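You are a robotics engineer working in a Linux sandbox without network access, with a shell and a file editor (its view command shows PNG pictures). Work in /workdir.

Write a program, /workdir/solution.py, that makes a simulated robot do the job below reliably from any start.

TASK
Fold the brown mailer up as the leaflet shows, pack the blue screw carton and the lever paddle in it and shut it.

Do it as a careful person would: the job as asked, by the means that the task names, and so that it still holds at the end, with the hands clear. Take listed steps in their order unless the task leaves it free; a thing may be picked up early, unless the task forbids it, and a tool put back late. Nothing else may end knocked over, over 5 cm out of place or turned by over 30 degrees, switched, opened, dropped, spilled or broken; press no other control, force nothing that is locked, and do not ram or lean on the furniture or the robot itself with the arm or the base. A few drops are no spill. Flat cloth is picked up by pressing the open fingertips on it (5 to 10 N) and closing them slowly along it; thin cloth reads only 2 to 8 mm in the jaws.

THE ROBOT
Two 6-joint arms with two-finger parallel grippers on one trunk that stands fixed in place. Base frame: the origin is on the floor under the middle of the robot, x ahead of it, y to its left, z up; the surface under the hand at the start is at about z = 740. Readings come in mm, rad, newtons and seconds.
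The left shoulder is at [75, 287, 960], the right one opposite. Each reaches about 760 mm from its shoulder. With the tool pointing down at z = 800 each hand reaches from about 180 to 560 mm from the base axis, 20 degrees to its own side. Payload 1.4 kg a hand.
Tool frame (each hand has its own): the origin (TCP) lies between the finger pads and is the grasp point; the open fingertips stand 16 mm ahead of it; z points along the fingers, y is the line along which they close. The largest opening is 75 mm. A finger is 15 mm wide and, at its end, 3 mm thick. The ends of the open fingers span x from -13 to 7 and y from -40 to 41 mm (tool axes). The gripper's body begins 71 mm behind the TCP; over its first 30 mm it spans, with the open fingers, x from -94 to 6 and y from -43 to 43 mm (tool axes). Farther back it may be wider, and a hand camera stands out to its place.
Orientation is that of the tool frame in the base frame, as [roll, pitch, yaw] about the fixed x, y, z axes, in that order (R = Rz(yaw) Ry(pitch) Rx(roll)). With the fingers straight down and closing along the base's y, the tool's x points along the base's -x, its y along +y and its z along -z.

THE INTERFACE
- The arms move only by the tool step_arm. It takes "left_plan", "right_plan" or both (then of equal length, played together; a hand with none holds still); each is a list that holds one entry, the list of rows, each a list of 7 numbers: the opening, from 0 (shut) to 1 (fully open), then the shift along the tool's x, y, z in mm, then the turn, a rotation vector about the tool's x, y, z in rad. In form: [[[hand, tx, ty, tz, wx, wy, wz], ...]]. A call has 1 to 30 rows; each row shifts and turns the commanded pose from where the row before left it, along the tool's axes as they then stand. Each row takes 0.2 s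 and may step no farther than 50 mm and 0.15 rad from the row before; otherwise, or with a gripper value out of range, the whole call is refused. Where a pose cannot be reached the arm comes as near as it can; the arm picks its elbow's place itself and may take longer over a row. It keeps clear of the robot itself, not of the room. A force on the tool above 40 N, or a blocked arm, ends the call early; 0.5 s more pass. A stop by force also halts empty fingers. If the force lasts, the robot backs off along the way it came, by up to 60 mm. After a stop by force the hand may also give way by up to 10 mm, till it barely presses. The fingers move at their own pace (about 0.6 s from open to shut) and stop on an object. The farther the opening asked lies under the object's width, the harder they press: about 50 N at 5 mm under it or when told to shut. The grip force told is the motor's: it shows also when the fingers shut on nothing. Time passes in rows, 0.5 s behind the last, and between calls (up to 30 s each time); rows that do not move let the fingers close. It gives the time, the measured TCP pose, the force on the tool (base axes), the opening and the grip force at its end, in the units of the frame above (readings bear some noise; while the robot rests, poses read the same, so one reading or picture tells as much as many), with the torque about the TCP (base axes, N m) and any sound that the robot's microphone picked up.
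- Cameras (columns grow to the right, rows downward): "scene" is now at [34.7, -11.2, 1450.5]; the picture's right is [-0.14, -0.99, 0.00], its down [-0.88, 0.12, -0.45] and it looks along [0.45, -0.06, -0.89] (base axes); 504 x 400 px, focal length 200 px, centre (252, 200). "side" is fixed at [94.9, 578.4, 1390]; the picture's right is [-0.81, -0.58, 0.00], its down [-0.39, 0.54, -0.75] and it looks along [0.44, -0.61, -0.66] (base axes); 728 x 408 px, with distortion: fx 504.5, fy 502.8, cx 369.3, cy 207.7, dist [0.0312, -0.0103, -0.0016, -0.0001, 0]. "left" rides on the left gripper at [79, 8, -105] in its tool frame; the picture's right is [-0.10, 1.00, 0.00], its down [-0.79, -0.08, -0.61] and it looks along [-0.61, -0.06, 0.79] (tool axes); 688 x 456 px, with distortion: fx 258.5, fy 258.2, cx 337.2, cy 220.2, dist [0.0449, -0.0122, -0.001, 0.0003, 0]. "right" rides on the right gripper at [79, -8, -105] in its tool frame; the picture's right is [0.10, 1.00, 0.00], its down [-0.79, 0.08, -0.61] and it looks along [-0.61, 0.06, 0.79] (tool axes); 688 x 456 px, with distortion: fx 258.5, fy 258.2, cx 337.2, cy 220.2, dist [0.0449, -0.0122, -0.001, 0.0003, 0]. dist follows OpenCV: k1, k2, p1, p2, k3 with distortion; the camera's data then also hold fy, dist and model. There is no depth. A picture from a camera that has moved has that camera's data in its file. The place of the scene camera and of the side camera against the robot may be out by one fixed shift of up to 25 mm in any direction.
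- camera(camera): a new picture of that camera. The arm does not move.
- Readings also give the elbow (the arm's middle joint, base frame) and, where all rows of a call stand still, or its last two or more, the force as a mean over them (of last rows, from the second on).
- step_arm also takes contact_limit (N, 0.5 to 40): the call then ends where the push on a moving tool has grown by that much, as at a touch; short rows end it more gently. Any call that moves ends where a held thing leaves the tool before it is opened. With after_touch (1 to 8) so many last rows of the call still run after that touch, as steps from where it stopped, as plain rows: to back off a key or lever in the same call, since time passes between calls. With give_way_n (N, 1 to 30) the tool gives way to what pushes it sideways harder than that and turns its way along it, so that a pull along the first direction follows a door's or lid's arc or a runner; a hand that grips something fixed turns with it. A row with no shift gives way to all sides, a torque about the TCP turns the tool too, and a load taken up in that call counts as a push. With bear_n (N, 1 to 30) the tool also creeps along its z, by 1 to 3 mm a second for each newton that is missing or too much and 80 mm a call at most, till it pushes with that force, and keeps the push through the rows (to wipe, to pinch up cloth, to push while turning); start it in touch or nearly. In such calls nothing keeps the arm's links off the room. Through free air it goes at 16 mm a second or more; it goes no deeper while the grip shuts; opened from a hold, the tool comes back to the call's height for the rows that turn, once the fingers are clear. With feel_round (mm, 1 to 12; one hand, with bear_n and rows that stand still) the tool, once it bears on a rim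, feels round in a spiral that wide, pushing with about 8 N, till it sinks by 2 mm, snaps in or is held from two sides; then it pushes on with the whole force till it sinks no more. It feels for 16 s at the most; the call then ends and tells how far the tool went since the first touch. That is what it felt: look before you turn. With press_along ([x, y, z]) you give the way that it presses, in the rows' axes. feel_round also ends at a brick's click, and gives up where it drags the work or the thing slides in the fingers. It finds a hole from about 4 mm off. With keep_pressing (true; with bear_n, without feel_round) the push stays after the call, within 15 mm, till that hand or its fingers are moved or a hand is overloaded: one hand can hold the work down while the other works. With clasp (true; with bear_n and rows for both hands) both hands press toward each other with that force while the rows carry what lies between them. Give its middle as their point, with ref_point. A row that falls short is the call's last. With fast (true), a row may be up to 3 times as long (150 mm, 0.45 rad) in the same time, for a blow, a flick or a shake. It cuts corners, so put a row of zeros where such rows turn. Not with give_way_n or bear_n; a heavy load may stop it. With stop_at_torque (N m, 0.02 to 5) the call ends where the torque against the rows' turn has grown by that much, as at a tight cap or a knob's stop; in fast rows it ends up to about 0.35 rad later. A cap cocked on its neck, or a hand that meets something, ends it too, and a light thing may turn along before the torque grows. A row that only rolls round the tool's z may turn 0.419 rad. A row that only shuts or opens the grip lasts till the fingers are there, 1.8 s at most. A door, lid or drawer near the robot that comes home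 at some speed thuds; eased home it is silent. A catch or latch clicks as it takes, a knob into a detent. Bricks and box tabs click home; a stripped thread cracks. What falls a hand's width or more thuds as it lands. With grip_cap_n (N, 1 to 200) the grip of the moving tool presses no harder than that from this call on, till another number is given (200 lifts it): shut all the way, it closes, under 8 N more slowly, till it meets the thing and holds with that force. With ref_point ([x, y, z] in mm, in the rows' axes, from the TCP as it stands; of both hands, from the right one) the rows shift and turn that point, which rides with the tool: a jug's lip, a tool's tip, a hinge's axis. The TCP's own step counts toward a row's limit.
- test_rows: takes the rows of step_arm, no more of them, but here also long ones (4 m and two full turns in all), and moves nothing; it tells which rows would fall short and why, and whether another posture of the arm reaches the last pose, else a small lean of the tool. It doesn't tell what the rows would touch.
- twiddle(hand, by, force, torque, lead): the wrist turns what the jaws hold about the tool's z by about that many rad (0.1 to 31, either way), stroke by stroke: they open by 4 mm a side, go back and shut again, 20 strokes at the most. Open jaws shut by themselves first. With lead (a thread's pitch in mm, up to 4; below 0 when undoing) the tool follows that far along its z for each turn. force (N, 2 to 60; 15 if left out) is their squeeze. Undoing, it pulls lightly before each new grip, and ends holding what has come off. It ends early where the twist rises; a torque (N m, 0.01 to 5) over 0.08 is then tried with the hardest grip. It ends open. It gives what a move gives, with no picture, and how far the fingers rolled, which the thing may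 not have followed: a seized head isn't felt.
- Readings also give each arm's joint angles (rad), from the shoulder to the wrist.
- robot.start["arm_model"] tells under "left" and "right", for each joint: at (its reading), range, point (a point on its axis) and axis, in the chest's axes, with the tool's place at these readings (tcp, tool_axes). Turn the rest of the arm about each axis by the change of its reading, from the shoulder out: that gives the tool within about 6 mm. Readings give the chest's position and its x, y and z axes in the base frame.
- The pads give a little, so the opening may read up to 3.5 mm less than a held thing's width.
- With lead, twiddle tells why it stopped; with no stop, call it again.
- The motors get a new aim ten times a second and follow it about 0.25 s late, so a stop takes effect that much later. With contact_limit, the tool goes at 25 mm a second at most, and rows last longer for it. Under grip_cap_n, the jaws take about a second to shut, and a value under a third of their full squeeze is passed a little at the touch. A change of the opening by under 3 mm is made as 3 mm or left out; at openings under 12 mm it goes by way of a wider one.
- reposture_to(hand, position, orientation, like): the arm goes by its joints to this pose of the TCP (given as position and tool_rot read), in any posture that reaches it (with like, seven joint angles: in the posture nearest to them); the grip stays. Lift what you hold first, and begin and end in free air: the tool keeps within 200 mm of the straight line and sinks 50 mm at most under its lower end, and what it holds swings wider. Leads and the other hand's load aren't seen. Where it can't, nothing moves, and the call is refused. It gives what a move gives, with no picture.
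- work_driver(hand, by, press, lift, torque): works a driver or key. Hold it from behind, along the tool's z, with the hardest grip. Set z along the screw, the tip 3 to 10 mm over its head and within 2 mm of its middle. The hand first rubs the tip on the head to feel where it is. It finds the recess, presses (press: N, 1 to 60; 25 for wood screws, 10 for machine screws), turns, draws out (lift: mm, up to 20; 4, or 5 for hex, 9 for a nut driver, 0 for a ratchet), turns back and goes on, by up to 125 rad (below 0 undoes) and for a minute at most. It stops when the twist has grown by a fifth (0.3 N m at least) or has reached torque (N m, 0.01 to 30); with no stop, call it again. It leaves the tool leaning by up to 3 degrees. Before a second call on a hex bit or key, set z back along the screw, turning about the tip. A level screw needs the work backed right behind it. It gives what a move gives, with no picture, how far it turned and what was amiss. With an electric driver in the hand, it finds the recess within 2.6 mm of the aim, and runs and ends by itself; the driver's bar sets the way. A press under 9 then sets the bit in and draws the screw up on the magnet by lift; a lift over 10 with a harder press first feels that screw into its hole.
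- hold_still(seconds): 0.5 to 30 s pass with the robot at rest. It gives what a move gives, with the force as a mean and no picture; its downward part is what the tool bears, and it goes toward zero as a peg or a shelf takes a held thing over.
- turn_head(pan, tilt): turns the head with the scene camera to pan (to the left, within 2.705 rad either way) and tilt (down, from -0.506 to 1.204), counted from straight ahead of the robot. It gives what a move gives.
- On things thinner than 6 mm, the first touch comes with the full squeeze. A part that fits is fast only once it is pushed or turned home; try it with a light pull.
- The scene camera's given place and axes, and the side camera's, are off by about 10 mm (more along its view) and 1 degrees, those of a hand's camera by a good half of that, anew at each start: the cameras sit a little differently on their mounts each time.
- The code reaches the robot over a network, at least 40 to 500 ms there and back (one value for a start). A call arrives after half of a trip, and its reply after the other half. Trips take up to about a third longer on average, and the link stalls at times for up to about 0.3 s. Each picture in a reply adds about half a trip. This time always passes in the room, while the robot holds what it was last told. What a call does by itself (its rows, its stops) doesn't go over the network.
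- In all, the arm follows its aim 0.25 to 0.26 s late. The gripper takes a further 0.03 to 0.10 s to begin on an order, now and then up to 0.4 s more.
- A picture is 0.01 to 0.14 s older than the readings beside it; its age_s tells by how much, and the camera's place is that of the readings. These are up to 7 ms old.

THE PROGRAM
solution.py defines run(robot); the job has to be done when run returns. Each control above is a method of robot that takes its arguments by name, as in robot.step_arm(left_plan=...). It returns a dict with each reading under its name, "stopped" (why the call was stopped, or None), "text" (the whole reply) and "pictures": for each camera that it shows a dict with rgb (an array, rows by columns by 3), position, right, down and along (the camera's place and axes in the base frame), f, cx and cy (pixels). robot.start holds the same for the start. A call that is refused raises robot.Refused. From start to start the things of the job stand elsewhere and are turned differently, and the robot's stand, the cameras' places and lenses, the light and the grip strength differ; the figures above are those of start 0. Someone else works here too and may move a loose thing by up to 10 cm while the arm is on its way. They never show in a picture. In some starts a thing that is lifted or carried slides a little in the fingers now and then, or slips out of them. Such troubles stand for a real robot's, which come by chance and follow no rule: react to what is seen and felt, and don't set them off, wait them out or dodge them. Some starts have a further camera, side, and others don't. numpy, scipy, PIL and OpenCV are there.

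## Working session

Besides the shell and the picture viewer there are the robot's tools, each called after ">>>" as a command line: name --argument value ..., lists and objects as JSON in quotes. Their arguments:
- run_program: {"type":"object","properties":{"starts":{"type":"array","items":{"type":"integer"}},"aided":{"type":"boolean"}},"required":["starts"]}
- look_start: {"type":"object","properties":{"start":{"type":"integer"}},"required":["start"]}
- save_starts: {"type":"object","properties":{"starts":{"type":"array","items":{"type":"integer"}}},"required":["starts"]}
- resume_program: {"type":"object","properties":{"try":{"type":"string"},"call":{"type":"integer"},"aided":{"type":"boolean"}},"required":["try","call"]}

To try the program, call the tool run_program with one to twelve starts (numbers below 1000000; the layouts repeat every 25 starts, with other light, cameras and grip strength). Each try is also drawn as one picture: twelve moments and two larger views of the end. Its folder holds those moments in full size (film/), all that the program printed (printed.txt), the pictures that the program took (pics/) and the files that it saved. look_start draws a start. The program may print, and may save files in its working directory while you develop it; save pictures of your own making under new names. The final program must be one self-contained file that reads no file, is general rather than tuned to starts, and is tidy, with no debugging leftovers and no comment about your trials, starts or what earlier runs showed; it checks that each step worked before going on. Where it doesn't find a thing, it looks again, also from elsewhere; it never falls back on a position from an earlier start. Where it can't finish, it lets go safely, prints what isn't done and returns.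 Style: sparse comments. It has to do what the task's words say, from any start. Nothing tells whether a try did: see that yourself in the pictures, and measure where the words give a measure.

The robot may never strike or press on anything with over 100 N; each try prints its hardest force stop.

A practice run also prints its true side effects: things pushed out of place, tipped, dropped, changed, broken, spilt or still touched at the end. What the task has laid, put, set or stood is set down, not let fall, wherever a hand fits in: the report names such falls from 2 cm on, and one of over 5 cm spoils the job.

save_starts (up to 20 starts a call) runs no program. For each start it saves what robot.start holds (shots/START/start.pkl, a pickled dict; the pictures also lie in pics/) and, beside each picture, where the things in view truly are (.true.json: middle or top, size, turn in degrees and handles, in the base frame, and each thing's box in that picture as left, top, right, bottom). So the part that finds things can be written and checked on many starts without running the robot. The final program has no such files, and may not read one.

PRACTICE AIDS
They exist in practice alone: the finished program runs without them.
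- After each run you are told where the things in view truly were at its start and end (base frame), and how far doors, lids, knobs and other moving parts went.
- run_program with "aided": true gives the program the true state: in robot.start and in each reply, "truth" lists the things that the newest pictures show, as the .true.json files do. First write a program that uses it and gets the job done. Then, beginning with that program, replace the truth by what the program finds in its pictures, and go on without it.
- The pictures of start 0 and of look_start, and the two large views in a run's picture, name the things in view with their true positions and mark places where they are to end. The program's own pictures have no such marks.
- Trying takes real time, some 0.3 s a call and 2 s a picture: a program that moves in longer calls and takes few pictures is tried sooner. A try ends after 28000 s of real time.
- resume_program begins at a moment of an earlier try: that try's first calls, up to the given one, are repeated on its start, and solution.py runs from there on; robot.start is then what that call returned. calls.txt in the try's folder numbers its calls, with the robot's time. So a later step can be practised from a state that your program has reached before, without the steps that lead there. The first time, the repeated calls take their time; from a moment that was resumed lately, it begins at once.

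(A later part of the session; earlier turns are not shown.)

```bash
cd /workdir; sed -n 1,380p dev/p5_job.py
```

```text
# ---------------------------------------------------------------- front and back walls

class Walls(Hands):
    def turned(self, side):
        """Where the mailer lies while its long walls are folded: the lid toward that side."""
        return flat(max(370, self.edge + 62), -80 * side, -90 + 85 * side)

    def square(self):
        """Where the mailer lies for the rest of the job: the lid away from the robot."""
        return flat(max(396, self.edge + 70), 0, -90)

    def lid_side(self):
        return 1 if wrap(yaw_of(self.box) + 90) > 0 else -1

    def front_forks(self, pitches):
        return [(arm, Fork(arm, self.hinge("front", along), way, pitch))
                for pitch in pitches for along in (-28, 28, -60, 60) for arm in self.arms for way in (1, -1)]

    def lifter(self):
        """The hand and fork that can lift the front wall where it lies, or None."""
        for arm, fork in self.front_forks((0, 8, 16)):
            poses = raised(fork(-5, 3, 0, 75), 95), fork(-12, 3, -3, 60), fork(5, 3, 46, 75), fork(-12, 3, 46, 20)
            if fork.force > 24 and all(map(arm.reaches, poses)):
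                return arm, fork

    def strokes(self, goal):
        """Ways to push the blank by its edge, best first: the fingertip's track and where the blank ends."""
        found, limit = [], max(self.edge + 430, apply(self.box, EDGE_POINTS)[:, 0].max() + 3)
        items = np.array([place[:3, 3] for place in self.places.values()])
        for x, y, way, s, skew in ((*edge, s, skew) for edge in PUSH_EDGES for s in (1, -1) for skew in (-25, 0, 25)):
            point, inward = np.array([s * x, y, 0]), about(UP, way)[0] * [s, -1, 0]
            force, lever = about(UP, skew) @ inward, point - BALANCE
            spin = np.cross(lever, force) / GYRATION ** 2
            scale = 10 / np.linalg.norm(force + np.cross(spin, lever))
            step = pose(BALANCE) @ pose(force * scale, turn(spin * scale)) @ pose(-BALANCE)
            box, track = self.box, [apply(self.box, point - d * inward) for d in (17, 10, 3)]
            for _ in range(16):
                box = box @ step
                outline = apply(box, EDGE_POINTS[::3])
                track = track + [apply(box, point - 3 * inward)]
                if outline[:, 0].max() > limit or np.linalg.norm(outline[:, None] - items, axis=-1).min() < 50:
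                    break
                if min(spot[0] for spot in track) > self.edge + 30 and apply(box, BALANCE)[0] > self.edge + 60:
                    found.append((moved(box, goal) + 80 * gap(box, goal)[1], track, box))
        return [stroke[1:] for stroke in sorted(found, key=lambda stroke: stroke[0])]

    def shove(self, goal):
        """Slides the flat blank toward goal with one fingertip on the table behind its edge."""
        for track, box in self.strokes(goal):
            arm, way = self.arm_at(np.sign(track[0][1] + track[-1][1])), unit(track[-1] - track[0])
            tries = (pose(R=about(UP, arm.bearing(track[0])) @ facing(0, lean)) for lean in (0, 10, 20, 30))
            T = next((T for T in tries if T[:3, 2] @ way < 0.15 and all(
                arm.reaches(pose(spot) @ T) for spot in (track[0] + 70 * UP, track[-1], track[-1] + 70 * UP))), None)
            if T is not None:
                break
        else:
            raise Failed("no hand can move the mailer")
        path = [pose(spot - 3 * UP) @ T for spot in track]
        note('shove', arm.name, apply(inv(self.box), track[2]), track[0], track[-1], T[:3, 2], '->', box[:2, 3], wrap(yaw_of(box) + 90))
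        self.travel({arm: raised(path[0], 70)}, grips={arm: [0]})
        if self.observe() < 6:
            self.move({arm: raised(path[0], 10)}, step=18, free=False, exact=2)
            self.follow({arm: [raised(path[0], h) for h in (7, 4, 1, 0)]}, push={arm: [down(f) for f in (0, 2, 5, 8)]})
            self.follow({arm: path}, push={arm: 4 * way - 8 * UP})
            dbg('shoved', arm, None)
            self.box = box
        self.rise(arm)
        self.park(arm)
        self.observe()

    def draw_near(self):
        """Moves the blank until a hand can lift its front wall."""
        s = self.lid_side()
        if not self.lifter():
            self.shove(flat(max(390, self.edge + 75), 65 * s, -90 + s * np.clip(s * wrap(yaw_of(self.box) + 90), 58, 95)))
        return self.lifter()

    def stand_front(self):
        """Lifts the front wall far enough to serve as a handle."""
        angle = self.angles.get("front", 0)
        if angle > 45 or not self.draw_near():
            return angle > 45
        self.slack.add("front")
        self.lift(*self.lifter(), 64.9, (32, 42, 40) if angle < 20 else (42, 40))
        self.park()
        self.angles["front"] = 45
        self.observe({"front": 25})
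        return self.angles["front"] > 45

    def bring(self, goal):
        """Slides the mailer toward goal by its front wall, as far as one grip allows."""
        angle = np.radians(self.angles["front"])
        recoil = pose([0, 11 / np.tan(angle) + 28 * np.cos(angle), 0])
        count = 2 + int(max(gap(self.box, goal)[0] / 22, gap(self.box, goal)[1] / 0.09))
        way = [between(self.box, goal @ inv(recoil), k / count) for k in range(count + 1)]
        best = (0,)
        for arm, fork in self.front_forks((20, 8, 30)):
            grip = inv(self.box) @ fork(-CARD / 2, 30, 0, CARD)
            if best[0] <= count and arm.reaches(raised(fork(-15, 26, 0, 75), 70)):
                reach = next((k for k, B in enumerate(way) if not arm.reaches(raised(B @ grip, 56))), count + 1)
                best = max(best, (reach, arm, fork), key=lambda c: c[0])
        if best[0] < 2:
            raise Failed("no hand can move the mailer")
        reach, arm, fork = best
        note('bring', arm.name, reach, count + 1, fork.pitch, fork.way)
        astride = fork(-15, 26, 0, 75)
        self.travel({arm: [arm.above(astride, h) for h in ((250, 170, 96) if "lid" in self.slack else (96,))]}, grips={arm: [1]}, grip_cap_n=200)
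        self.move({arm: astride}, step=18, free=False)
        widths = np.linspace(75, 11, 9)[1:]
        self.follow({arm: [fork(-min(15, w / 2), 26, 0, w) for w in widths]}, grips={arm: widths / 75}, rest=0)
        self.pinch(arm, 30, "front wall")
        grip = inv(self.box) @ fork(-CARD / 2, apply(inv(fork.frame), arm.tip()[:3, 3])[2], 0, CARD)
        self.follow({arm: [raised(B @ grip, 3) for B in way[:reach]] + [way[reach - 1] @ grip]}, rest=2)
        self.box = way[reach - 1] @ recoil
        self.let_go(arm, 0.7, 80)
        self.park(arm)
        self.observe({"front": 15})
        return moved(self.box, goal) < 25

    def turn_sideways(self):
        return self.bring(self.turned(self.lid_side()))

    def turn_square(self):
        return self.bring(self.square())

    def lift_tuck(self):
        s = self.lid_side()
        arm = self.arm_at(s)
        self.slack.add("tuck")
        self.lift(arm, Fork(arm, self.hinge("tuck", -20 * s), -s), 58.4, (35, 38))
        self.angles["tuck"] = 25
        return True

    def raise_back(self):
        """A finger goes in under the tuck flap, swings lid and back wall over and flattens the wall on the floor."""
        s = self.lid_side()
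        arm, holder = self.arm_at(s), self.arm_at(-s)
        self.hold(holder, self.slant([-10 * s, -20, 4], 0, 24, -90 * s))
        self.observe()

        def finger(y, z, lean):
            return self.slant([-10 * s, y, z], 180, lean, -90 * s)

        crease, low, steep = self.hinge("back"), finger(0, 0, 55)[:3, :3], finger(0, 0, 48)[:3, :3]
        self.travel({arm: finger(315, 75, 55)}, grips={arm: [0]})
        self.move({arm: finger(305, 6, 55)}, step=15, free=False)
        self.move({arm: finger(270, 5, 55)}, step=8, free=False)
        self.slack |= {"back", "lid", ("back ear", 1), ("back ear", -1)}
        arc = [(10 * s, *station) for station in BACK_ARC]
        self.sweep(arm, crease, arc[:9], low, 3)
        dbg('up', arm, crease)
        self.sweep(arm, crease, arc[8:], [low] + [steep] * 3, 4.8, step=8)
        self.flatten(arm, crease)
        self.sweep(arm, crease, [(10 * s, 150, 55), (10 * s, 60, 55)], steep, 0)
        self.release(holder, 90)
        self.move({arm: [finger(200, 50, 48), arm.above(finger(240, 0, 20), 230)]}, step=35)
        self.park()
        self.angles.update({"back": 80, "lid": -28, ("back ear", 1): -34, ("back ear", -1): -34})
        self.observe({"back": 25, "lid": 20, "tuck": 15, ("back ear", 1): 15, ("back ear", -1): 15})
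        return self.angles["back"] > 72

    def raise_front(self):
        s = self.lid_side()
        arm, holder = self.arm_at(-s), self.arm_at(s)
        spot, start = self.at(-55 * s, 22, 4, -90 * s, 10), self.slant([40 * s, -135, 35], 0, 52, -90 * s)
        self.travel({holder: [holder.above(spot, h) for h in (250, 170, 100)]})
        self.hold(holder, spot)
        self.travel({arm: raised(start, 70)}, grips={arm: [0]})
        self.move({arm: start}, step=20)
        crease, orient = self.hinge("front"), start[:3, :3]
        self.slack |= {("front ear", 1), ("front ear", -1)}
        self.sweep(arm, crease, [(40 * s, 24, 78), (40 * s, 36, 58), (40 * s, 100, 56)], orient, 3.5)
        self.sweep(arm, crease, [(40 * s, 100, 56), (40 * s, 150, 56)], orient, 4.5)
        self.flatten(arm, crease)
        self.sweep(arm, crease, [(40 * s, 160, 56), (40 * s, 75, 58), (40 * s, 60, 90)], orient, 0)
        self.release(holder, 90)
        self.move({holder: holder.above(spot, 250)})
        self.park()
        self.angles.update({"front": 85, ("front ear", 1): -34, ("front ear", -1): -34})
        self.observe({"front": 20, "back": 8, "lid": 8, ("front ear", 1): 15, ("front ear", -1): 15})
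        return self.angles["front"] > 74


# Where the blank's right half can be pushed: a point on its edge and the way into the card.
PUSH_EDGES = [(200, 52.5, -90), (200, -52.5, 90), (227.5, 0, 180), (141, -86, 180), (141, 86, 180), (50, -121.4, 90), (108, -118, 90),
              (138, 187, 180), (116, 211.5, -109), (77, 256, 180), (35, 289.5, -90)]
BALANCE, GYRATION = np.array([0, 57, 0]), 145


# The finger's way round the back wall's crease: angle and radius.
BACK_ARC = [(1, 213), (8, 205), (20, 196), (32, 188), (48, 178), (66, 165), (76, 110), (82, 60), (100, 52), (125, 55), (140, 55), (165, 55)]


# ---------------------------------------------------------------- ears and side walls

class Sides(Walls):
    def steady(self, arm):
        """One hand pins the floor on its own side, clear of walls and lid."""
        s = -arm.side
        T = self.slant([s * 30, -19, 4], s * 60, 28, s * 22)
        self.travel({arm: [raised(arm.goal, max(0, TABLE + 110 - arm.goal[2, 3])), raised(T, 110)]}, grips={arm: [0]})
        self.hold(arm, T)

    def fold_ear(self, arm, s):
        """Swings a back ear flat against its wall; s is 1 on the right."""
        x, z = np.array([s, 0, 0]), np.array([0, -1, 0])
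        crease = self.box @ pose([s * 90, HALF_DEPTH, CARD / 2], about([1, 0, 0], -BACK_SAG) @ np.c_[x, np.cross(z, x), z])
        for k, (retreat, path) in enumerate(EAR_PATHS):
            stations = [(s * height, angle, radius) for height, angle, radius, *_ in path]
            poses = [arm.eased(pose(apply(crease, about([0, -1, 0], angle) @ [radius, along, 0]),
                                    self.slant([0, 0, 0], s * azimuth, lean, s * heading)[:3, :3]))
                     for (along, angle, radius), (*_, azimuth, lean, heading) in zip(stations, path)]
            turns = [T[:3, :3] for T in poses]
            outside = pose(poses[0][:3, 3] + self.box[:3, :3] @ [s * 50, 0, 0], turns[0])
            if k == 0:
                self.travel({arm: arm.above(outside, 85)}, grips={arm: [0]})
            self.move({arm: [arm.above(outside, 40), poses[0]]}, step=22)
            dbg('start', arm, crease)
            self.sweep(arm, crease, stations, turns, 0.8, step=9, rest=2)
            dbg('end', arm, crease)
            if retreat:
                back = [(along, angle, radius + 6) for along, angle, radius in stations[:-retreat - 1:-1]]
                self.sweep(arm, crease, back, turns[:-retreat - 1:-1], 0, step=20, rest=0)
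            self.follow({arm: [arm.tip() @ pose([0, 0, -d]) for d in (12, 35, 65)]}, rest=0)
        dbg('back', arm, crease)

    def turn_ear(self, arm, s):
        """Takes a front ear between the nearly shut jaws, turns it in beyond square and leaves it square."""
        def fork(angle, radius, pitch, aside=0, height=41, sag=6):
            wall = self.box @ pose([s * 90, -HALF_DEPTH, CARD / 2], about([1, 0, 0], sag) @ about(UP, 90 - s * (90 - angle)))
            return wall @ pose([radius, s * aside, height], facing(0, pitch))

        start = fork(12, 24, -16, -24, sag=2)
        self.travel({arm: raised(start, 55)}, grips={arm: [0.72]})
        self.move({arm: start}, step=18, free=False, exact=3)
        dbg('start', arm, None)
        path = [fork(12, r, -16, aside, sag=3) for r, aside in ((27, -21), (30, -17), (33, -12), (35, -7), (36, -4))]
        self.follow({arm: path}, grips={arm: [0.6, 0.45, 0.3, 0.16, 0.06]}, rest=2)
        dbg('caught', arm, None)
        pitch = lambda angle: np.interp(angle, (12, 60, 110, 158), (-16, 4, 18, 24))
        self.follow({arm: [fork(a, 36 + a / 27, pitch(a)) for a in np.linspace(12, 163, 21)]}, rest=2)
        dbg('turned', arm, None)
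        self.follow({arm: [fork(a, 40, 22, sag=sag) for a, sag in zip(np.linspace(148, 96, 6), np.linspace(6, 0, 6))]})
        self.pinch(arm, 14, "front ear")
        self.follow({arm: [arm.tip()]}, grips={arm: [0.3]})
        self.rise(arm, height=70)

    def right_wall(self, arm, f, sag):
        """Takes the front or back wall by the ear on this hand's side and turns it upright."""
        s = -arm.side
        hinge = self.box @ pose([0, f * HALF_DEPTH, CARD / 2])
        grip = inv(hinge) @ self.at(s * 90, f * 27, 33, 0, 24 + 6 * f)
        path = [hinge @ pose(R=about([1, 0, 0], -f * a)) @ grip for a in np.linspace(sag, -6, 3 + int(sag / 5))]
        self.travel({arm: raised(path[0], 55)}, grips={arm: [0.45]})
        self.move({arm: path[0]}, step=18, free=False)
        self.pinch(arm, 14, "ear")
        self.follow({arm: path[1:]}, push={arm: self.box[:3, :3] @ [0, -1.5 * f, -3]}, rest=2)
        dbg('righted', arm, None)

    def lift_side(self, arm):
        """Bends the side flap's end up, so that a finger gets under it."""
        s = -arm.side
        for _ in range(3):
            if self.angles.get(("inner", s), 0) > 11:
                return
            self.lift(arm, Fork(arm, self.hinge(("inner", s), -30 * s), s, 14), 65.3, (28, 30))
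            self.slack.add(("inner", s))
            self.angles["inner", s] = 12
            self.observe({("inner", s): 12})

    def roll_side(self, arm):
        """Stands the outer wall up and turns the inner wall over it into the mailer."""
        s = -arm.side
        fork = Fork(arm, self.hinge(("outer", s)), s)
        start = fork(*ROLL[0][:6])
        self.travel({arm: raised(start, 85)}, grips={arm: [0]})
        self.move({arm: start}, step=15, free=False)
        half_rolled = {("outer", s): 60, ("rim", s): 45, ("inner", s): 70}
        self.angles.update(half_rolled)
        self.slack |= set(half_rolled)
        self.trace(arm, fork, ROLL[:9])
        dbg('over', arm, fork.frame)
        self.trace(arm, fork, ROLL[8:], rest=2)
        dbg('in', arm, fork.frame)
        for load in RIM_LOADS:
            self.press_rim(arm, fork, *load)
        return fork

    def press_rim(self, arm, fork, weight, inward, tips, opening, cap=200):
        """Bears on the side wall's rim with the rail behind the fingers, while the fingertips push outward."""
        T, outward = arm.tip(), fork.frame[:3, 0]
        T = pose(T[:3, 3] - 2.5 * UP + 0.2 * (tips - inward) * outward, T[:3, :3])
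        force = -weight * UP - inward * outward
        self.follow({arm: [T]}, push={arm: np.r_[force + tips * outward, np.cross(T[:3, :3] @ RAIL, force)]},
                    grips={arm: [opening / 75]}, grip_cap_n=cap, rest=2)
        dbg(f'press {weight} {inward} {tips} {opening} {cap}', arm, fork.frame)

    def latch(self, arm, fork):
        """The jaws draw the tabs over their slots and slacken, and the rim is pressed down until the tabs click."""
        s, clicks = -arm.side, self.clicks
        for _ in range(5):
            u, _, z = apply(inv(fork.frame), arm.tip()[:3, 3])
            wide = max(arm.opening, 26)
            self.trace(arm, fork, [(u - wide / 2, z, 0, wide, 49, 33, 0, -8), (u - wide / 2, z + 5, 0, wide, 47, 33, 0, 0),
                                   (-10, z + 3, 0, 14, 46, 31, 0, 0)], step=6, grip_cap_n=200)
            self.jaws({arm: 0})
            dbg('shut', arm, fork.frame)
            for load in LATCH_LOADS:
                if self.clicks == clicks:
                    self.press_rim(arm, fork, *load, 0, 2)
            if self.clicks > clicks:
                self.press_rim(arm, fork, *LATCH_LOADS[-1], 0, 2)
                fixed = {"back": 90, "front": 89, ("back ear", s): 90, ("front ear", s): 90, ("outer", s): 89.6, ("rim", s): 86, ("inner", s): 93}
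                self.angles.update(fixed)
                self.slack -= set(fixed)
                return
        raise Failed("the tabs do not click home")

    def straighten(self, arm):
        """Slides the mailer back to its square place by the part that this hand holds."""
        if moved(self.box, self.square()) > 10:
            goal = self.square() @ inv(self.box) @ arm.goal
            self.move({arm: [raised(arm.goal, 2), raised(goal, 2), goal]}, step=8, free=False, rest=2)
            self.box = self.square()
            dbg('straightened', arm, None)

    def clamp_side(self, arm):
        """Takes the finished side wall between the jaws and holds the mailer down by it."""
        s = -arm.side
        T = self.at(s * 89.5, 0, 30, 0, 24)
        self.travel({arm: [raised(arm.goal, max(0, TABLE + 100 - arm.goal[2, 3])), raised(T, 70)]}, grips={arm: [0.5]}, grip_cap_n=200)
        self.move({arm: T}, step=18, free=False)
        self.pinch(arm, 25, "side wall", 4, 18)
        self.straighten(arm)
        self.bear(arm, 16)

    def fold_ears(self, arm):
        s, holder = -arm.side, self.arm_at(-arm.side)
        back, front = ("back ear", s), ("front ear", s)
        self.steady(holder)
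        self.observe({"back": 8, "lid": 8})
        if self.angles[back] < 50:
            self.fold_ear(arm, s)
            self.angles[back] = 70
            self.observe({"back": 12, back: 35})
        if self.angles[front] < 50:
            self.turn_ear(arm, s)
            self.angles[front] = 82
        self.release(holder, 110)
        self.park()
        self.observe({"back": 12, "lid": 8, back: 20})
        return self.angles[back] > 50

    def close_right(self):
        arm, holder = self.right, self.left
        fresh = ("outer", 1) not in self.angles
        if fresh:
            self.steady(holder)
            self.lift_side(arm)
            self.release(holder, 110)
        self.right_wall(holder, 1, np.clip(90 - self.angles["back"], 4, 40))
        self.jaws({holder: 0}, grip_cap_n=30)
        self.bear(holder, 16)
        self.angles["back"] = 90
        self.observe({"back": 8})
        if fresh:
            self.right_wall(arm, -1, 6)
            self.let_go(arm)
            self.observe()
        fork = self.roll_side(arm)
        self.unhand(holder, 0.25)  # a back wall that leans in keeps the rim up
        self.latch(arm, fork)
        self.let_go(arm, 0.55, 90)
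        self.rise(holder, 90)
        self.observe()
        return True

    def close_left(self):
```

```bash
cd /workdir; sed -n 380,760p dev/p5_job.py; cat dev/run_part.py
```

```text
    def close_left(self):
        arm, holder = self.left, self.right
        self.clamp_side(holder)
        self.observe()
        self.lift_side(arm)
        self.latch(arm, self.roll_side(arm))
        self.let_go(arm, 0.55, 90)
        self.let_go(holder, 0.55, 90)
        self.park()
        self.observe({"lid": 10, "tuck": 10})
        return True


BACK_SAG = 14  # degrees by which the back wall leans outward

# For each stroke at a back ear: how many stations to go back by, then stations of the fingertip's height, angle and radius
# with the azimuth, lean and heading of the fingers.
EAR_PATHS = [
    (0, [(15, -66, 64, 95, 44, -10), (15, -46, 36, 95, 44, -10), (17, -12, 28, 95, 46, -12), (22, 32, 25, 88, 50, -18),
         (27, 76, 26, 78, 53, -24)]),
    (4, [(28, 6, 56, 88, 50, 88), (28, 22, 33, 88, 50, 88), (28, 60, 26, 85, 50, 85), (26, 90, 26, 75, 50, 80),
         (22, 118, 26, 60, 50, 75), (18, 140, 27, 50, 48, 75), (15, 158, 29, 42, 46, 68)]),
]

# The inner fingertip's way round a side wall's crease: u, z, lean, jaw width, pitch, along, push along u and z.
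ROLL = [(160, 8, -52, 0, 20, 10, 0, 0), (108, 3, -52, 0, 20, 10, -0.8, 0), (97, 21, -52, 0, 22, 10, -0.5, 0.5),
        (75, 44, -46, 0, 30, 15, -0.7, 0.9), (42, 73, -38, 0, 40, 22, -1.3, 0.7), (42, 73, -38, 50, 40, 22, -1.3, 0.7),
        (2, 86, -32, 50, 46, 28, -2, 0), (-21, 85, -26, 50, 48, 30, -2, -1.2), (-36, 75, -22, 50, 48, 30, -1, -2.5),
        (-36, 62, -18, 48, 48, 30, 0, -3), (-40, 45, -10, 54, 48, 30, 0, -3), (-42, 30, -3, 62, 48, 32, 0, -2),
        (-42, 21, 0, 66, 49, 33, 0, -4)]
RAIL = np.array([4, 0, -87])
# Loads on the rim: down, inward, outward at the fingertips, and the jaws' width.
RIM_LOADS = [(12, 0, 0, 66), (20, 4, 0, 66), (23, 11, 0, 66), (23, 11, 0, 66), (20, 5, 4, 50)]
LATCH_LOADS = [(8, 0, 0), (16, 2, 2), (23, 5, 3)]


# ---------------------------------------------------------------- the two items

class Packer(Sides):
    taken = None

    def grasp_pose(self, arm, item, place, choices):
        """How this hand takes the item across its width, or None; a choice is a skew, a pitch and a roll."""
        for skew, pitch, roll in choices:
            for flip in sorted((0, 180), key=lambda a: abs(wrap(yaw_of(place) + a - arm.bearing(place[:3, 3])))):
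                toward = np.sign(wrap(arm.bearing(place[:3, 3]) - yaw_of(place) - flip))
                T = place @ pose([item.hold, 0, 5 + 0.3 * roll], facing(flip + toward * skew, pitch, toward * roll))
                if arm.reaches(T) and arm.reaches(raised(T, 25)):
                    return T

    def pick(self, item, place, choices):
        """Looks again from just above the item and takes it; gives the hand and its pose in the item's frame."""
        arm = self.arm_at(np.sign(place[1, 3]))
        for _ in range(4):
            T = self.grasp_pose(arm, item, place, choices)
            if T is None:
                raise Failed(f"the {item.name} is out of reach")
            self.travel({arm: arm.above(T, 80)}, grips={arm: [1]}, grip_cap_n=200)
            before, (x, y) = place, place[:2, 3]
            place = search_item(self.look(arm), item, (x - 110, x + 110), (y - 110, y + 110))
            if place is None:
                raise Failed(f"the {item.name} is no longer where it was")
            if gap(before, place)[0] < 14:
                break
        T = self.grasp_pose(arm, item, place, choices)
        if T is None:
            raise Failed(f"the {item.name} is out of reach")
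        self.move({arm: raised(T, 24)}, step=18, exact=2.5)
        self.move({arm: T}, step=8, free=False)
        self.pinch(arm, item.squeeze, item.name, 12, item.width + 12)
        self.taken = arm, T
        return arm, inv(place) @ arm.tip()

    def put(self, arm, T, over):
        """Carries the held item low through the poses in over, sets it down at T and lets go."""
        self.move({arm: raised(arm.goal, 18)}, step=9, free=False, carrying=True)
        self.travel({arm: over}, carrying=True)
        self.move({arm: raised(T, 25)}, step=18, free=False, exact=3, carrying=True)
        self.follow({arm: [raised(T, h) for h in (17, 10, 5, 2, 0)]}, rest=2)
        dbg('set', arm, None)
        self.taken = None
        self.let_go(arm, min(1, (arm.opening + 14) / 75), 95)

    def put_back(self):
        """Returns an item that is still in the jaws to where it was taken from."""
        if self.taken and self.taken[0].opening > 12:
            arm, T = self.taken
            clear = [arm.above(arm.goal, 95), arm.above(T, 95)] if gap(arm.goal, self.box)[0] < 170 else []
            self.put(arm, T, clear + [raised(T, 28)])
        self.taken = None

    def swept(self):
        """Points of the table that the mailer or the hands will pass over while it is folded."""
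        turned, square = self.turned(self.lid_side()), self.square()
        body = EDGE_POINTS[EDGE_POINTS[:, 1] < 130]
        shares = np.linspace(0, 1, 10)
        return np.concatenate([apply(between(self.box, turned, t), EDGE_POINTS[::3]) for t in shares]
                              + [apply(between(turned, square, t), body[::3]) for t in shares]
                              + [square[:3, 3] + np.mgrid[-70:81:15, -300:301:15, 0:1].reshape(3, -1).T])

    def clear_away(self, item):
        """Moves an item that lies in the way, or is awkward to reach, to the side."""
        place, swept = self.find_item(item), self.swept()
        side = np.sign(place[1, 3])

        def room(P):
            return np.linalg.norm(swept - P[:3, 3], axis=1).min()

        def handy(P, least):
            return room(P) > least and self.grasp_pose(self.arm_at(side), item, P, PLAIN) is not None

        if handy(place, 55):
            return True
        spots = [flat(x, side * y, 0) for x in np.arange(max(330, self.edge + 70), self.edge + 400, 20)
                 for y in np.arange(min(460, self.sides[side] - 65), 250, -20)]
        spot = next(P for P in sorted(spots, key=lambda P: (-min(room(P), 75), np.hypot(P[0, 3] - 400, abs(P[1, 3]) - 460))) if handy(P, 0))
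        arm, grip = self.pick(item, place, PLAIN + SLANTED)
        goals = [spot @ pose(R=about(UP, a)) @ grip for a in range(0, 360, 15)]
        goal = min(filter(arm.reaches, goals), key=lambda G: abs(yaw_of(G @ inv(pose(R=facing())))))
        self.put(arm, goal, [raised(goal, 28)])
        return handy(self.find_item(item), 50)

    def pack(self, item):
        least = self.empty.setdefault(item.name, self.filled()) + 450
        if self.filled() < least:
            place = self.find_item(item)
            if gap(place, self.box)[0] < 70:
                return True
            arm, grip = self.pick(item, place, PLAIN)
            goal = min((self.box @ pose([item.slot, 7, CARD], about(UP, a)) @ grip for a in (90, -90)), key=lambda G: gap(G, self.at(0, 0, 0))[1])
            beside = pose(apply(self.box, [-arm.side * 200, -10, 28]), goal[:3, :3])
            self.put(arm, goal, [beside, raised(beside, 62), raised(goal, 85)])
            self.park(arm)
            self.observe()
        return self.filled() > least

    def filled(self):
        """How much of the mailer's floor is covered by something other than card (mm²)."""
        x, y = self.box[:2, 3]
        view = TopView(self.scene(), TABLE + 18, (x - 100, x + 100), (y - 100, y + 100), 2)
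        inside = np.all(np.abs(apply(inv(self.box), view.points)[..., :2]) < (76, 48), -1)
        area = 4 * (inside & (view.tone < -0.25)).sum()
        note('filled', area)
        return area


PLAIN = [(0, pitch, roll) for pitch in (30, 20) for roll in (0, 6, 12)]
SLANTED = [(0, 8, 12), (15, 32, 12), (0, 42, 12), (15, 42, 15), (30, 42, 15), (0, 0, 0), (0, -15, 0), (0, -15, 12)]


# ---------------------------------------------------------------- the lid

class Job(Packer):
    def wing_fork(self, arm, along, pitch):
        s = -arm.side
        return Fork(arm, self.hinge(("wing", s), s * along), s, pitch)

    def take_lid(self, arm):
        """Pinches the lid and its flat wing from the side, which stands the lid upright."""
        self.angles["lid"] = 0
        fork = self.wing_fork(arm, -28, -20)
        self.travel({arm: arm.near(fork(76, 16, -90, 75, along=10))}, grips={arm: [1]}, grip_cap_n=200)
        self.move({arm: fork(-17, 16, -90, 75)}, step=18, exact=2.5)
        dbg('astride', arm, fork.frame)
        widths = (66, 57, 48, 39, 30, 21, 12)
        self.follow({arm: [fork(-17, min(16, w / 2), -90, w) for w in widths]}, grips={arm: [w / 75 for w in widths]}, rest=0)
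        self.pinch(arm, 30, "lid")
        self.straighten(arm)
        arm.grasp = inv(self.lid()) @ arm.tip()

    def lid(self, angle=None):
        return self.box @ folded(self.angles if angle is None else {"back": 90, "lid": angle})["lid"]

    def swing_lid(self, arms, angle, weight=8):
        """Turns the lid to this angle by the hands that hold it."""
        steps = np.linspace(self.angles["lid"], angle, 3 + int(abs(angle - self.angles["lid"]) / 6))[1:]
        self.follow({arm: [self.lid(a) @ arm.grasp for a in steps] for arm in arms}, push={arm: down(weight) for arm in arms}, rest=2)
        self.angles = {**self.angles, "lid": angle}
        dbg('swung', arms[0], None)

    def fold_flap(self, arm, crease, start, end, stiffness, wing=None):
        """One finger pushes a flap of the lid round its crease, while the other passes behind the lid."""
        def station(angle, radius, width=56, push=1.0):
            c, s = np.cos(np.radians(angle)), np.sin(np.radians(angle))
            force = push * np.clip(20 + angle, 0, 29 + 0.4 * angle) * stiffness / radius
            return radius * c, radius * s, np.interp(angle, (0, 100), (-78, -90)), width, crease.pitch, 0, -s * force, c * force

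        angle, radius, push = start - 26, 47, 1.0
        first = station(angle, radius, push=0)
        outside = crease(first[0] + 34, *first[1:4])
        self.travel({arm: [arm.near(outside @ pose([0, 0, -30])), outside]}, grips={arm: [56 / 75]}, grip_cap_n=200)
        self.move({arm: crease(*first[:4])}, step=18, exact=2.5)
        for _ in range(9):
            goal = min(angle + 34, end)
            self.trace(arm, crease, [station(angle, radius, push=push), station(goal, np.interp(goal, (0, 120), (46, 36)), push=push)], step=9)
            if wing:  # the mailer twists under the push
                self.angles[wing], local = goal, inv(self.box) @ crease.frame
                self.observe({wing: 15})
                crease.frame = self.box @ local
            u, _, z = apply(inv(crease.frame), arm.tip()[:3, 3]) + [0, 0, 28]
            before, angle, radius = angle, np.degrees(np.arctan2(z, u)), np.hypot(u, z)
            dbg(f'arc {angle:.0f} {radius:.0f} {push:.1f}', arm, crease.frame)
            push += 0.4 * (angle < before + 16)
            if angle > end - 12:
                return station(angle, radius)
        raise Failed("a flap of the lid does not fold")

    def fold_tuck(self, arm):
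        crease = Fork(arm, self.hinge("tuck", -25), 1, 20)
        self.fold_flap(arm, crease, 22, 118, 2.5)
        self.leave_flap(arm, crease, 56)

    def fold_wing(self, arm):
        """Folds this hand's wing well in and keeps it between the jaws, against the lid."""
        crease = self.wing_fork(arm, -18, -17)
        last = self.fold_flap(arm, crease, 0, 118, 1.7, ("wing", -arm.side))
        self.trace(arm, crease, [last, (-21, 28, -90, 31, -17, 0, -1.5, -1), (-24, 16, -90, 18, -17, 0, -1, 0), (-24, 7, -90, 9, -17, 0, 0, 0)], step=8)
        self.pinch(arm, 22, "folded wing", 3.3, 12)
        arm.grasp = inv(self.lid()) @ arm.goal

    def ridge(self, arm, elevation):
        return Fork(arm, self.lid(90 - elevation) @ CREASES["tuck"][0] @ pose([0, -30, 0]), 1, 15)

    def shut_lid(self, arm, holder):
        """Leads the tuck flap in behind the front wall and presses the lid home."""
        crease = self.ridge(arm, 47)
        T = crease(*RIDGE[0][:6])
        self.travel({arm: [arm.near(arm.goal @ pose([0, 0, -30])), arm.eased(self.slant([150, 0, 200], 70, 45, 90)), arm.near(T @ pose([0, 0, -35]))]},
                    grips={arm: [RIDGE[0][3] / 75]}, grip_cap_n=200)
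        self.move({arm: T}, step=15, exact=2)
        dbg('astride', arm, crease.frame)
        self.trace(arm, crease, RIDGE[:3], step=8)
        dbg('ridge', arm, crease.frame)
        self.trace(arm, crease, RIDGE[2:], step=8, rest=2)
        dbg('ridge', arm, crease.frame)
        T = arm.goal
        self.follow({arm: [arm.tip()]}, push={arm: 2.5 * T[:3, 2]})
        self.leave_flap(holder, self.wing_fork(holder, -18, -17), 23)
        self.travel({holder: [holder.near(holder.goal @ pose([0, 0, -30])), self.parked(holder)]})
        dbg('holder gone', arm, None)
        self.box = pose((arm.tip()[:3, 3] - T[:3, 3]) * [1, 1, 0]) @ self.box
        self.follow({arm: [self.ridge(arm, e)(*RIDGE[-1][:6]) for e in np.linspace(44, 18, 9)]}, push={arm: down(2.5)})
        dbg('entered', arm, None)
        T = arm.tip()
        finger = np.array([0, np.sign(T[:3, 1] @ self.box[:3, 1]), 0])
        spot, upright = apply(T, finger * arm.opening / 2), self.at(0, 0, 0, 90, 15, -6)

        def on_finger(rows):
            path, pushes = [], []
            for place, width, share, weight in rows:
                R = between(T, upright, share)[:3, :3]
                force = -weight * (UP + 0.3 * (place[2] > TABLE + 72) * self.box[:3, 1])
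                path.append(pose(place - R @ finger * width / 2, R))
                pushes.append(np.r_[force, np.cross(R @ finger * width / 2, force)])
            self.follow({arm: path}, push={arm: pushes}, grips={arm: [row[1] / 75 for row in rows]})
            dbg(f'on finger {np.round(apply(inv(self.box), apply(arm.tip(), finger * arm.opening / 2)))} {np.round(apply(inv(self.box), place))}', arm, None)

        on_finger([(spot, w, share, 3.5) for w, share in ((38, 0.12), (41, 0.27), (44, 0.42), (47, 0.56))])
        on_finger([(spot, w, share, 3.5) for w, share in ((52, 0.7), (58, 0.85), (64, 1), (70, 1))])
        home = spot - 4 * self.box[:3, 1] + (TABLE + 70 - spot[2]) * UP
        on_finger([(spot + (home - spot) * t, 70, 1, 5 + 3 * t) for t in (0.25, 0.5, 0.75, 1)])
        for force in (10, 18):
            T = raised(arm.tip(), -2)
            self.follow({arm: [T]}, push={arm: np.r_[-force * UP, np.cross(T[:3, :3] @ finger * 35, -force * UP)]}, rest=2)
            dbg('press', arm, None)
        self.release(arm, 70)

    def leave_flap(self, arm, fork, width=30):
        arm.press = 0
        T = arm.tip()
        self.follow({arm: [T] * 3}, grips={arm: [arm.grip, width / 75]}, grip_cap_n=200)
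        self.follow({arm: [pose(T[:3, 3] + d * fork.frame[:3, 0], T[:3, :3]) for d in (6, 14, 24, 36, 50, 70)]})
        dbg('left', arm, fork.frame)

    def fold_lid_flaps(self):
        left, right = self.arms
        self.take_lid(left)
        self.swing_lid([left], 25)
        left.press = 10
        self.observe()
        self.fold_tuck(right)
        self.move({right: right.eased(self.slant([170, 20, 200], 80, 45, 90))})
        self.swing_lid([left], -4)
        self.bear(left, 14)
        self.angles["tuck"] = 65
        self.observe()
        self.fold_wing(right)
        self.bear(right, 14)
        self.angles["wing", 1] = 172
        self.leave_flap(left, self.wing_fork(left, -28, -20))
        self.observe()
        self.fold_wing(left)
        self.leave_flap(right, self.wing_fork(right, -18, -17))
        self.angles.update({("wing", 1): 103, ("wing", -1): 172})
        self.observe()
        self.swing_lid([left], 43, 6)
        self.observe()
        return True

    def lid_angle(self):
        """Measures the lid from the side, where a gap shows best."""
        arm = self.right
        self.travel({arm: [arm.above(arm.goal, 200), arm.eased(self.at(300, -30, 160, 70, 30))]}, grips={arm: [1]})
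        self.observe({"lid": 12, "tuck": 10}, [arm])
        return self.angles["lid"]

    def close(self):
        arm = self.right
        if self.angles["lid"] < 60:
            self.shut_lid(arm, self.left)
            self.angles.update({"lid": 88, "tuck": 88, ("wing", -1): 103})
        else:
            self.hold(arm, self.at(0, -30, 68, 0, 15), 20)
            self.release(arm, 70)
        shut = self.lid_angle() > 88
        self.park()
        return shut

    def let_all_go(self):
        self.put_back()
        for arm in sorted(self.arms, key=lambda arm: arm.press):
            self.let_go(arm, min(1, arm.opening / 75 + 0.4), 110)
        self.park()

    def ensure(self, what, step, *arguments):
        """Does a step again until it tells that it has worked."""
        for _ in range(5):
            mark(self, what)
            try:
                if step(*arguments):
                    return
            except Failed as error:
                note('FAILED', what, error)
                self.let_all_go()
                if self.eye is not None:
                    self.observe(dict.fromkeys(self.slack, 15))
        raise Failed(f"could not {what}")

    def steps(self):
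        """The job in its order: what each step is called, what does it, and with what."""
        items = (CARTON, PADDLE)
        make_room = [(f"move the {item.name} aside", self.clear_away, item) for item in items] + [("move the mailer within reach", self.draw_near)]
        return [
            ("find the flat mailer", self.find_blank),
            ("calibrate the arms", self.calibrate),
            *make_room * 2,
            ("lift the front wall", self.stand_front),
            ("turn the mailer sideways", self.turn_sideways),
            ("lift the tuck flap", self.lift_tuck),
            ("raise the back wall", self.raise_back),
            ("raise the front wall", self.raise_front),
            ("turn the mailer square", self.turn_square),
            *((f"fold the {arm.name} ears", self.fold_ears, arm) for arm in self.arms),
            ("roll the right side", self.close_right),
            ("roll the left side", self.close_left),
            *((f"pack the {item.name}", self.pack, item) for item in items),
            ("fold the wings and the tuck flap", self.fold_lid_flaps),
            ("shut the lid", self.close),
        ]


# The same for the front fingertip round the tuck flap's crease, with the other fingertip ending on the lid.
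RIDGE = [(32, 33, -136, 60, 15, 0, 0, 0), (16, 42, -136, 64, 15, 0, -1, 0.5), (1, 42, -134, 61, 15, 0, -3, 0),
         (-12, 38, -129, 50, 15, 0, -4.5, -0.5), (-22, 31, -123, 38, 15, 0, -4.5, 0.5)]


def run(robot):
    job = Job(robot)
    steps = job.steps()
    try:
        while steps:
            job.ensure(*steps[0])
            steps.pop(0)
    except Exception as error:
        with suppress(Exception):
            job.let_all_go()
        print(f"Stopped: {error}. Not done:", "; ".join(dict.fromkeys(step[0] for step in steps)))
    else:
        print("The mailer is folded, packed and shut.")
```

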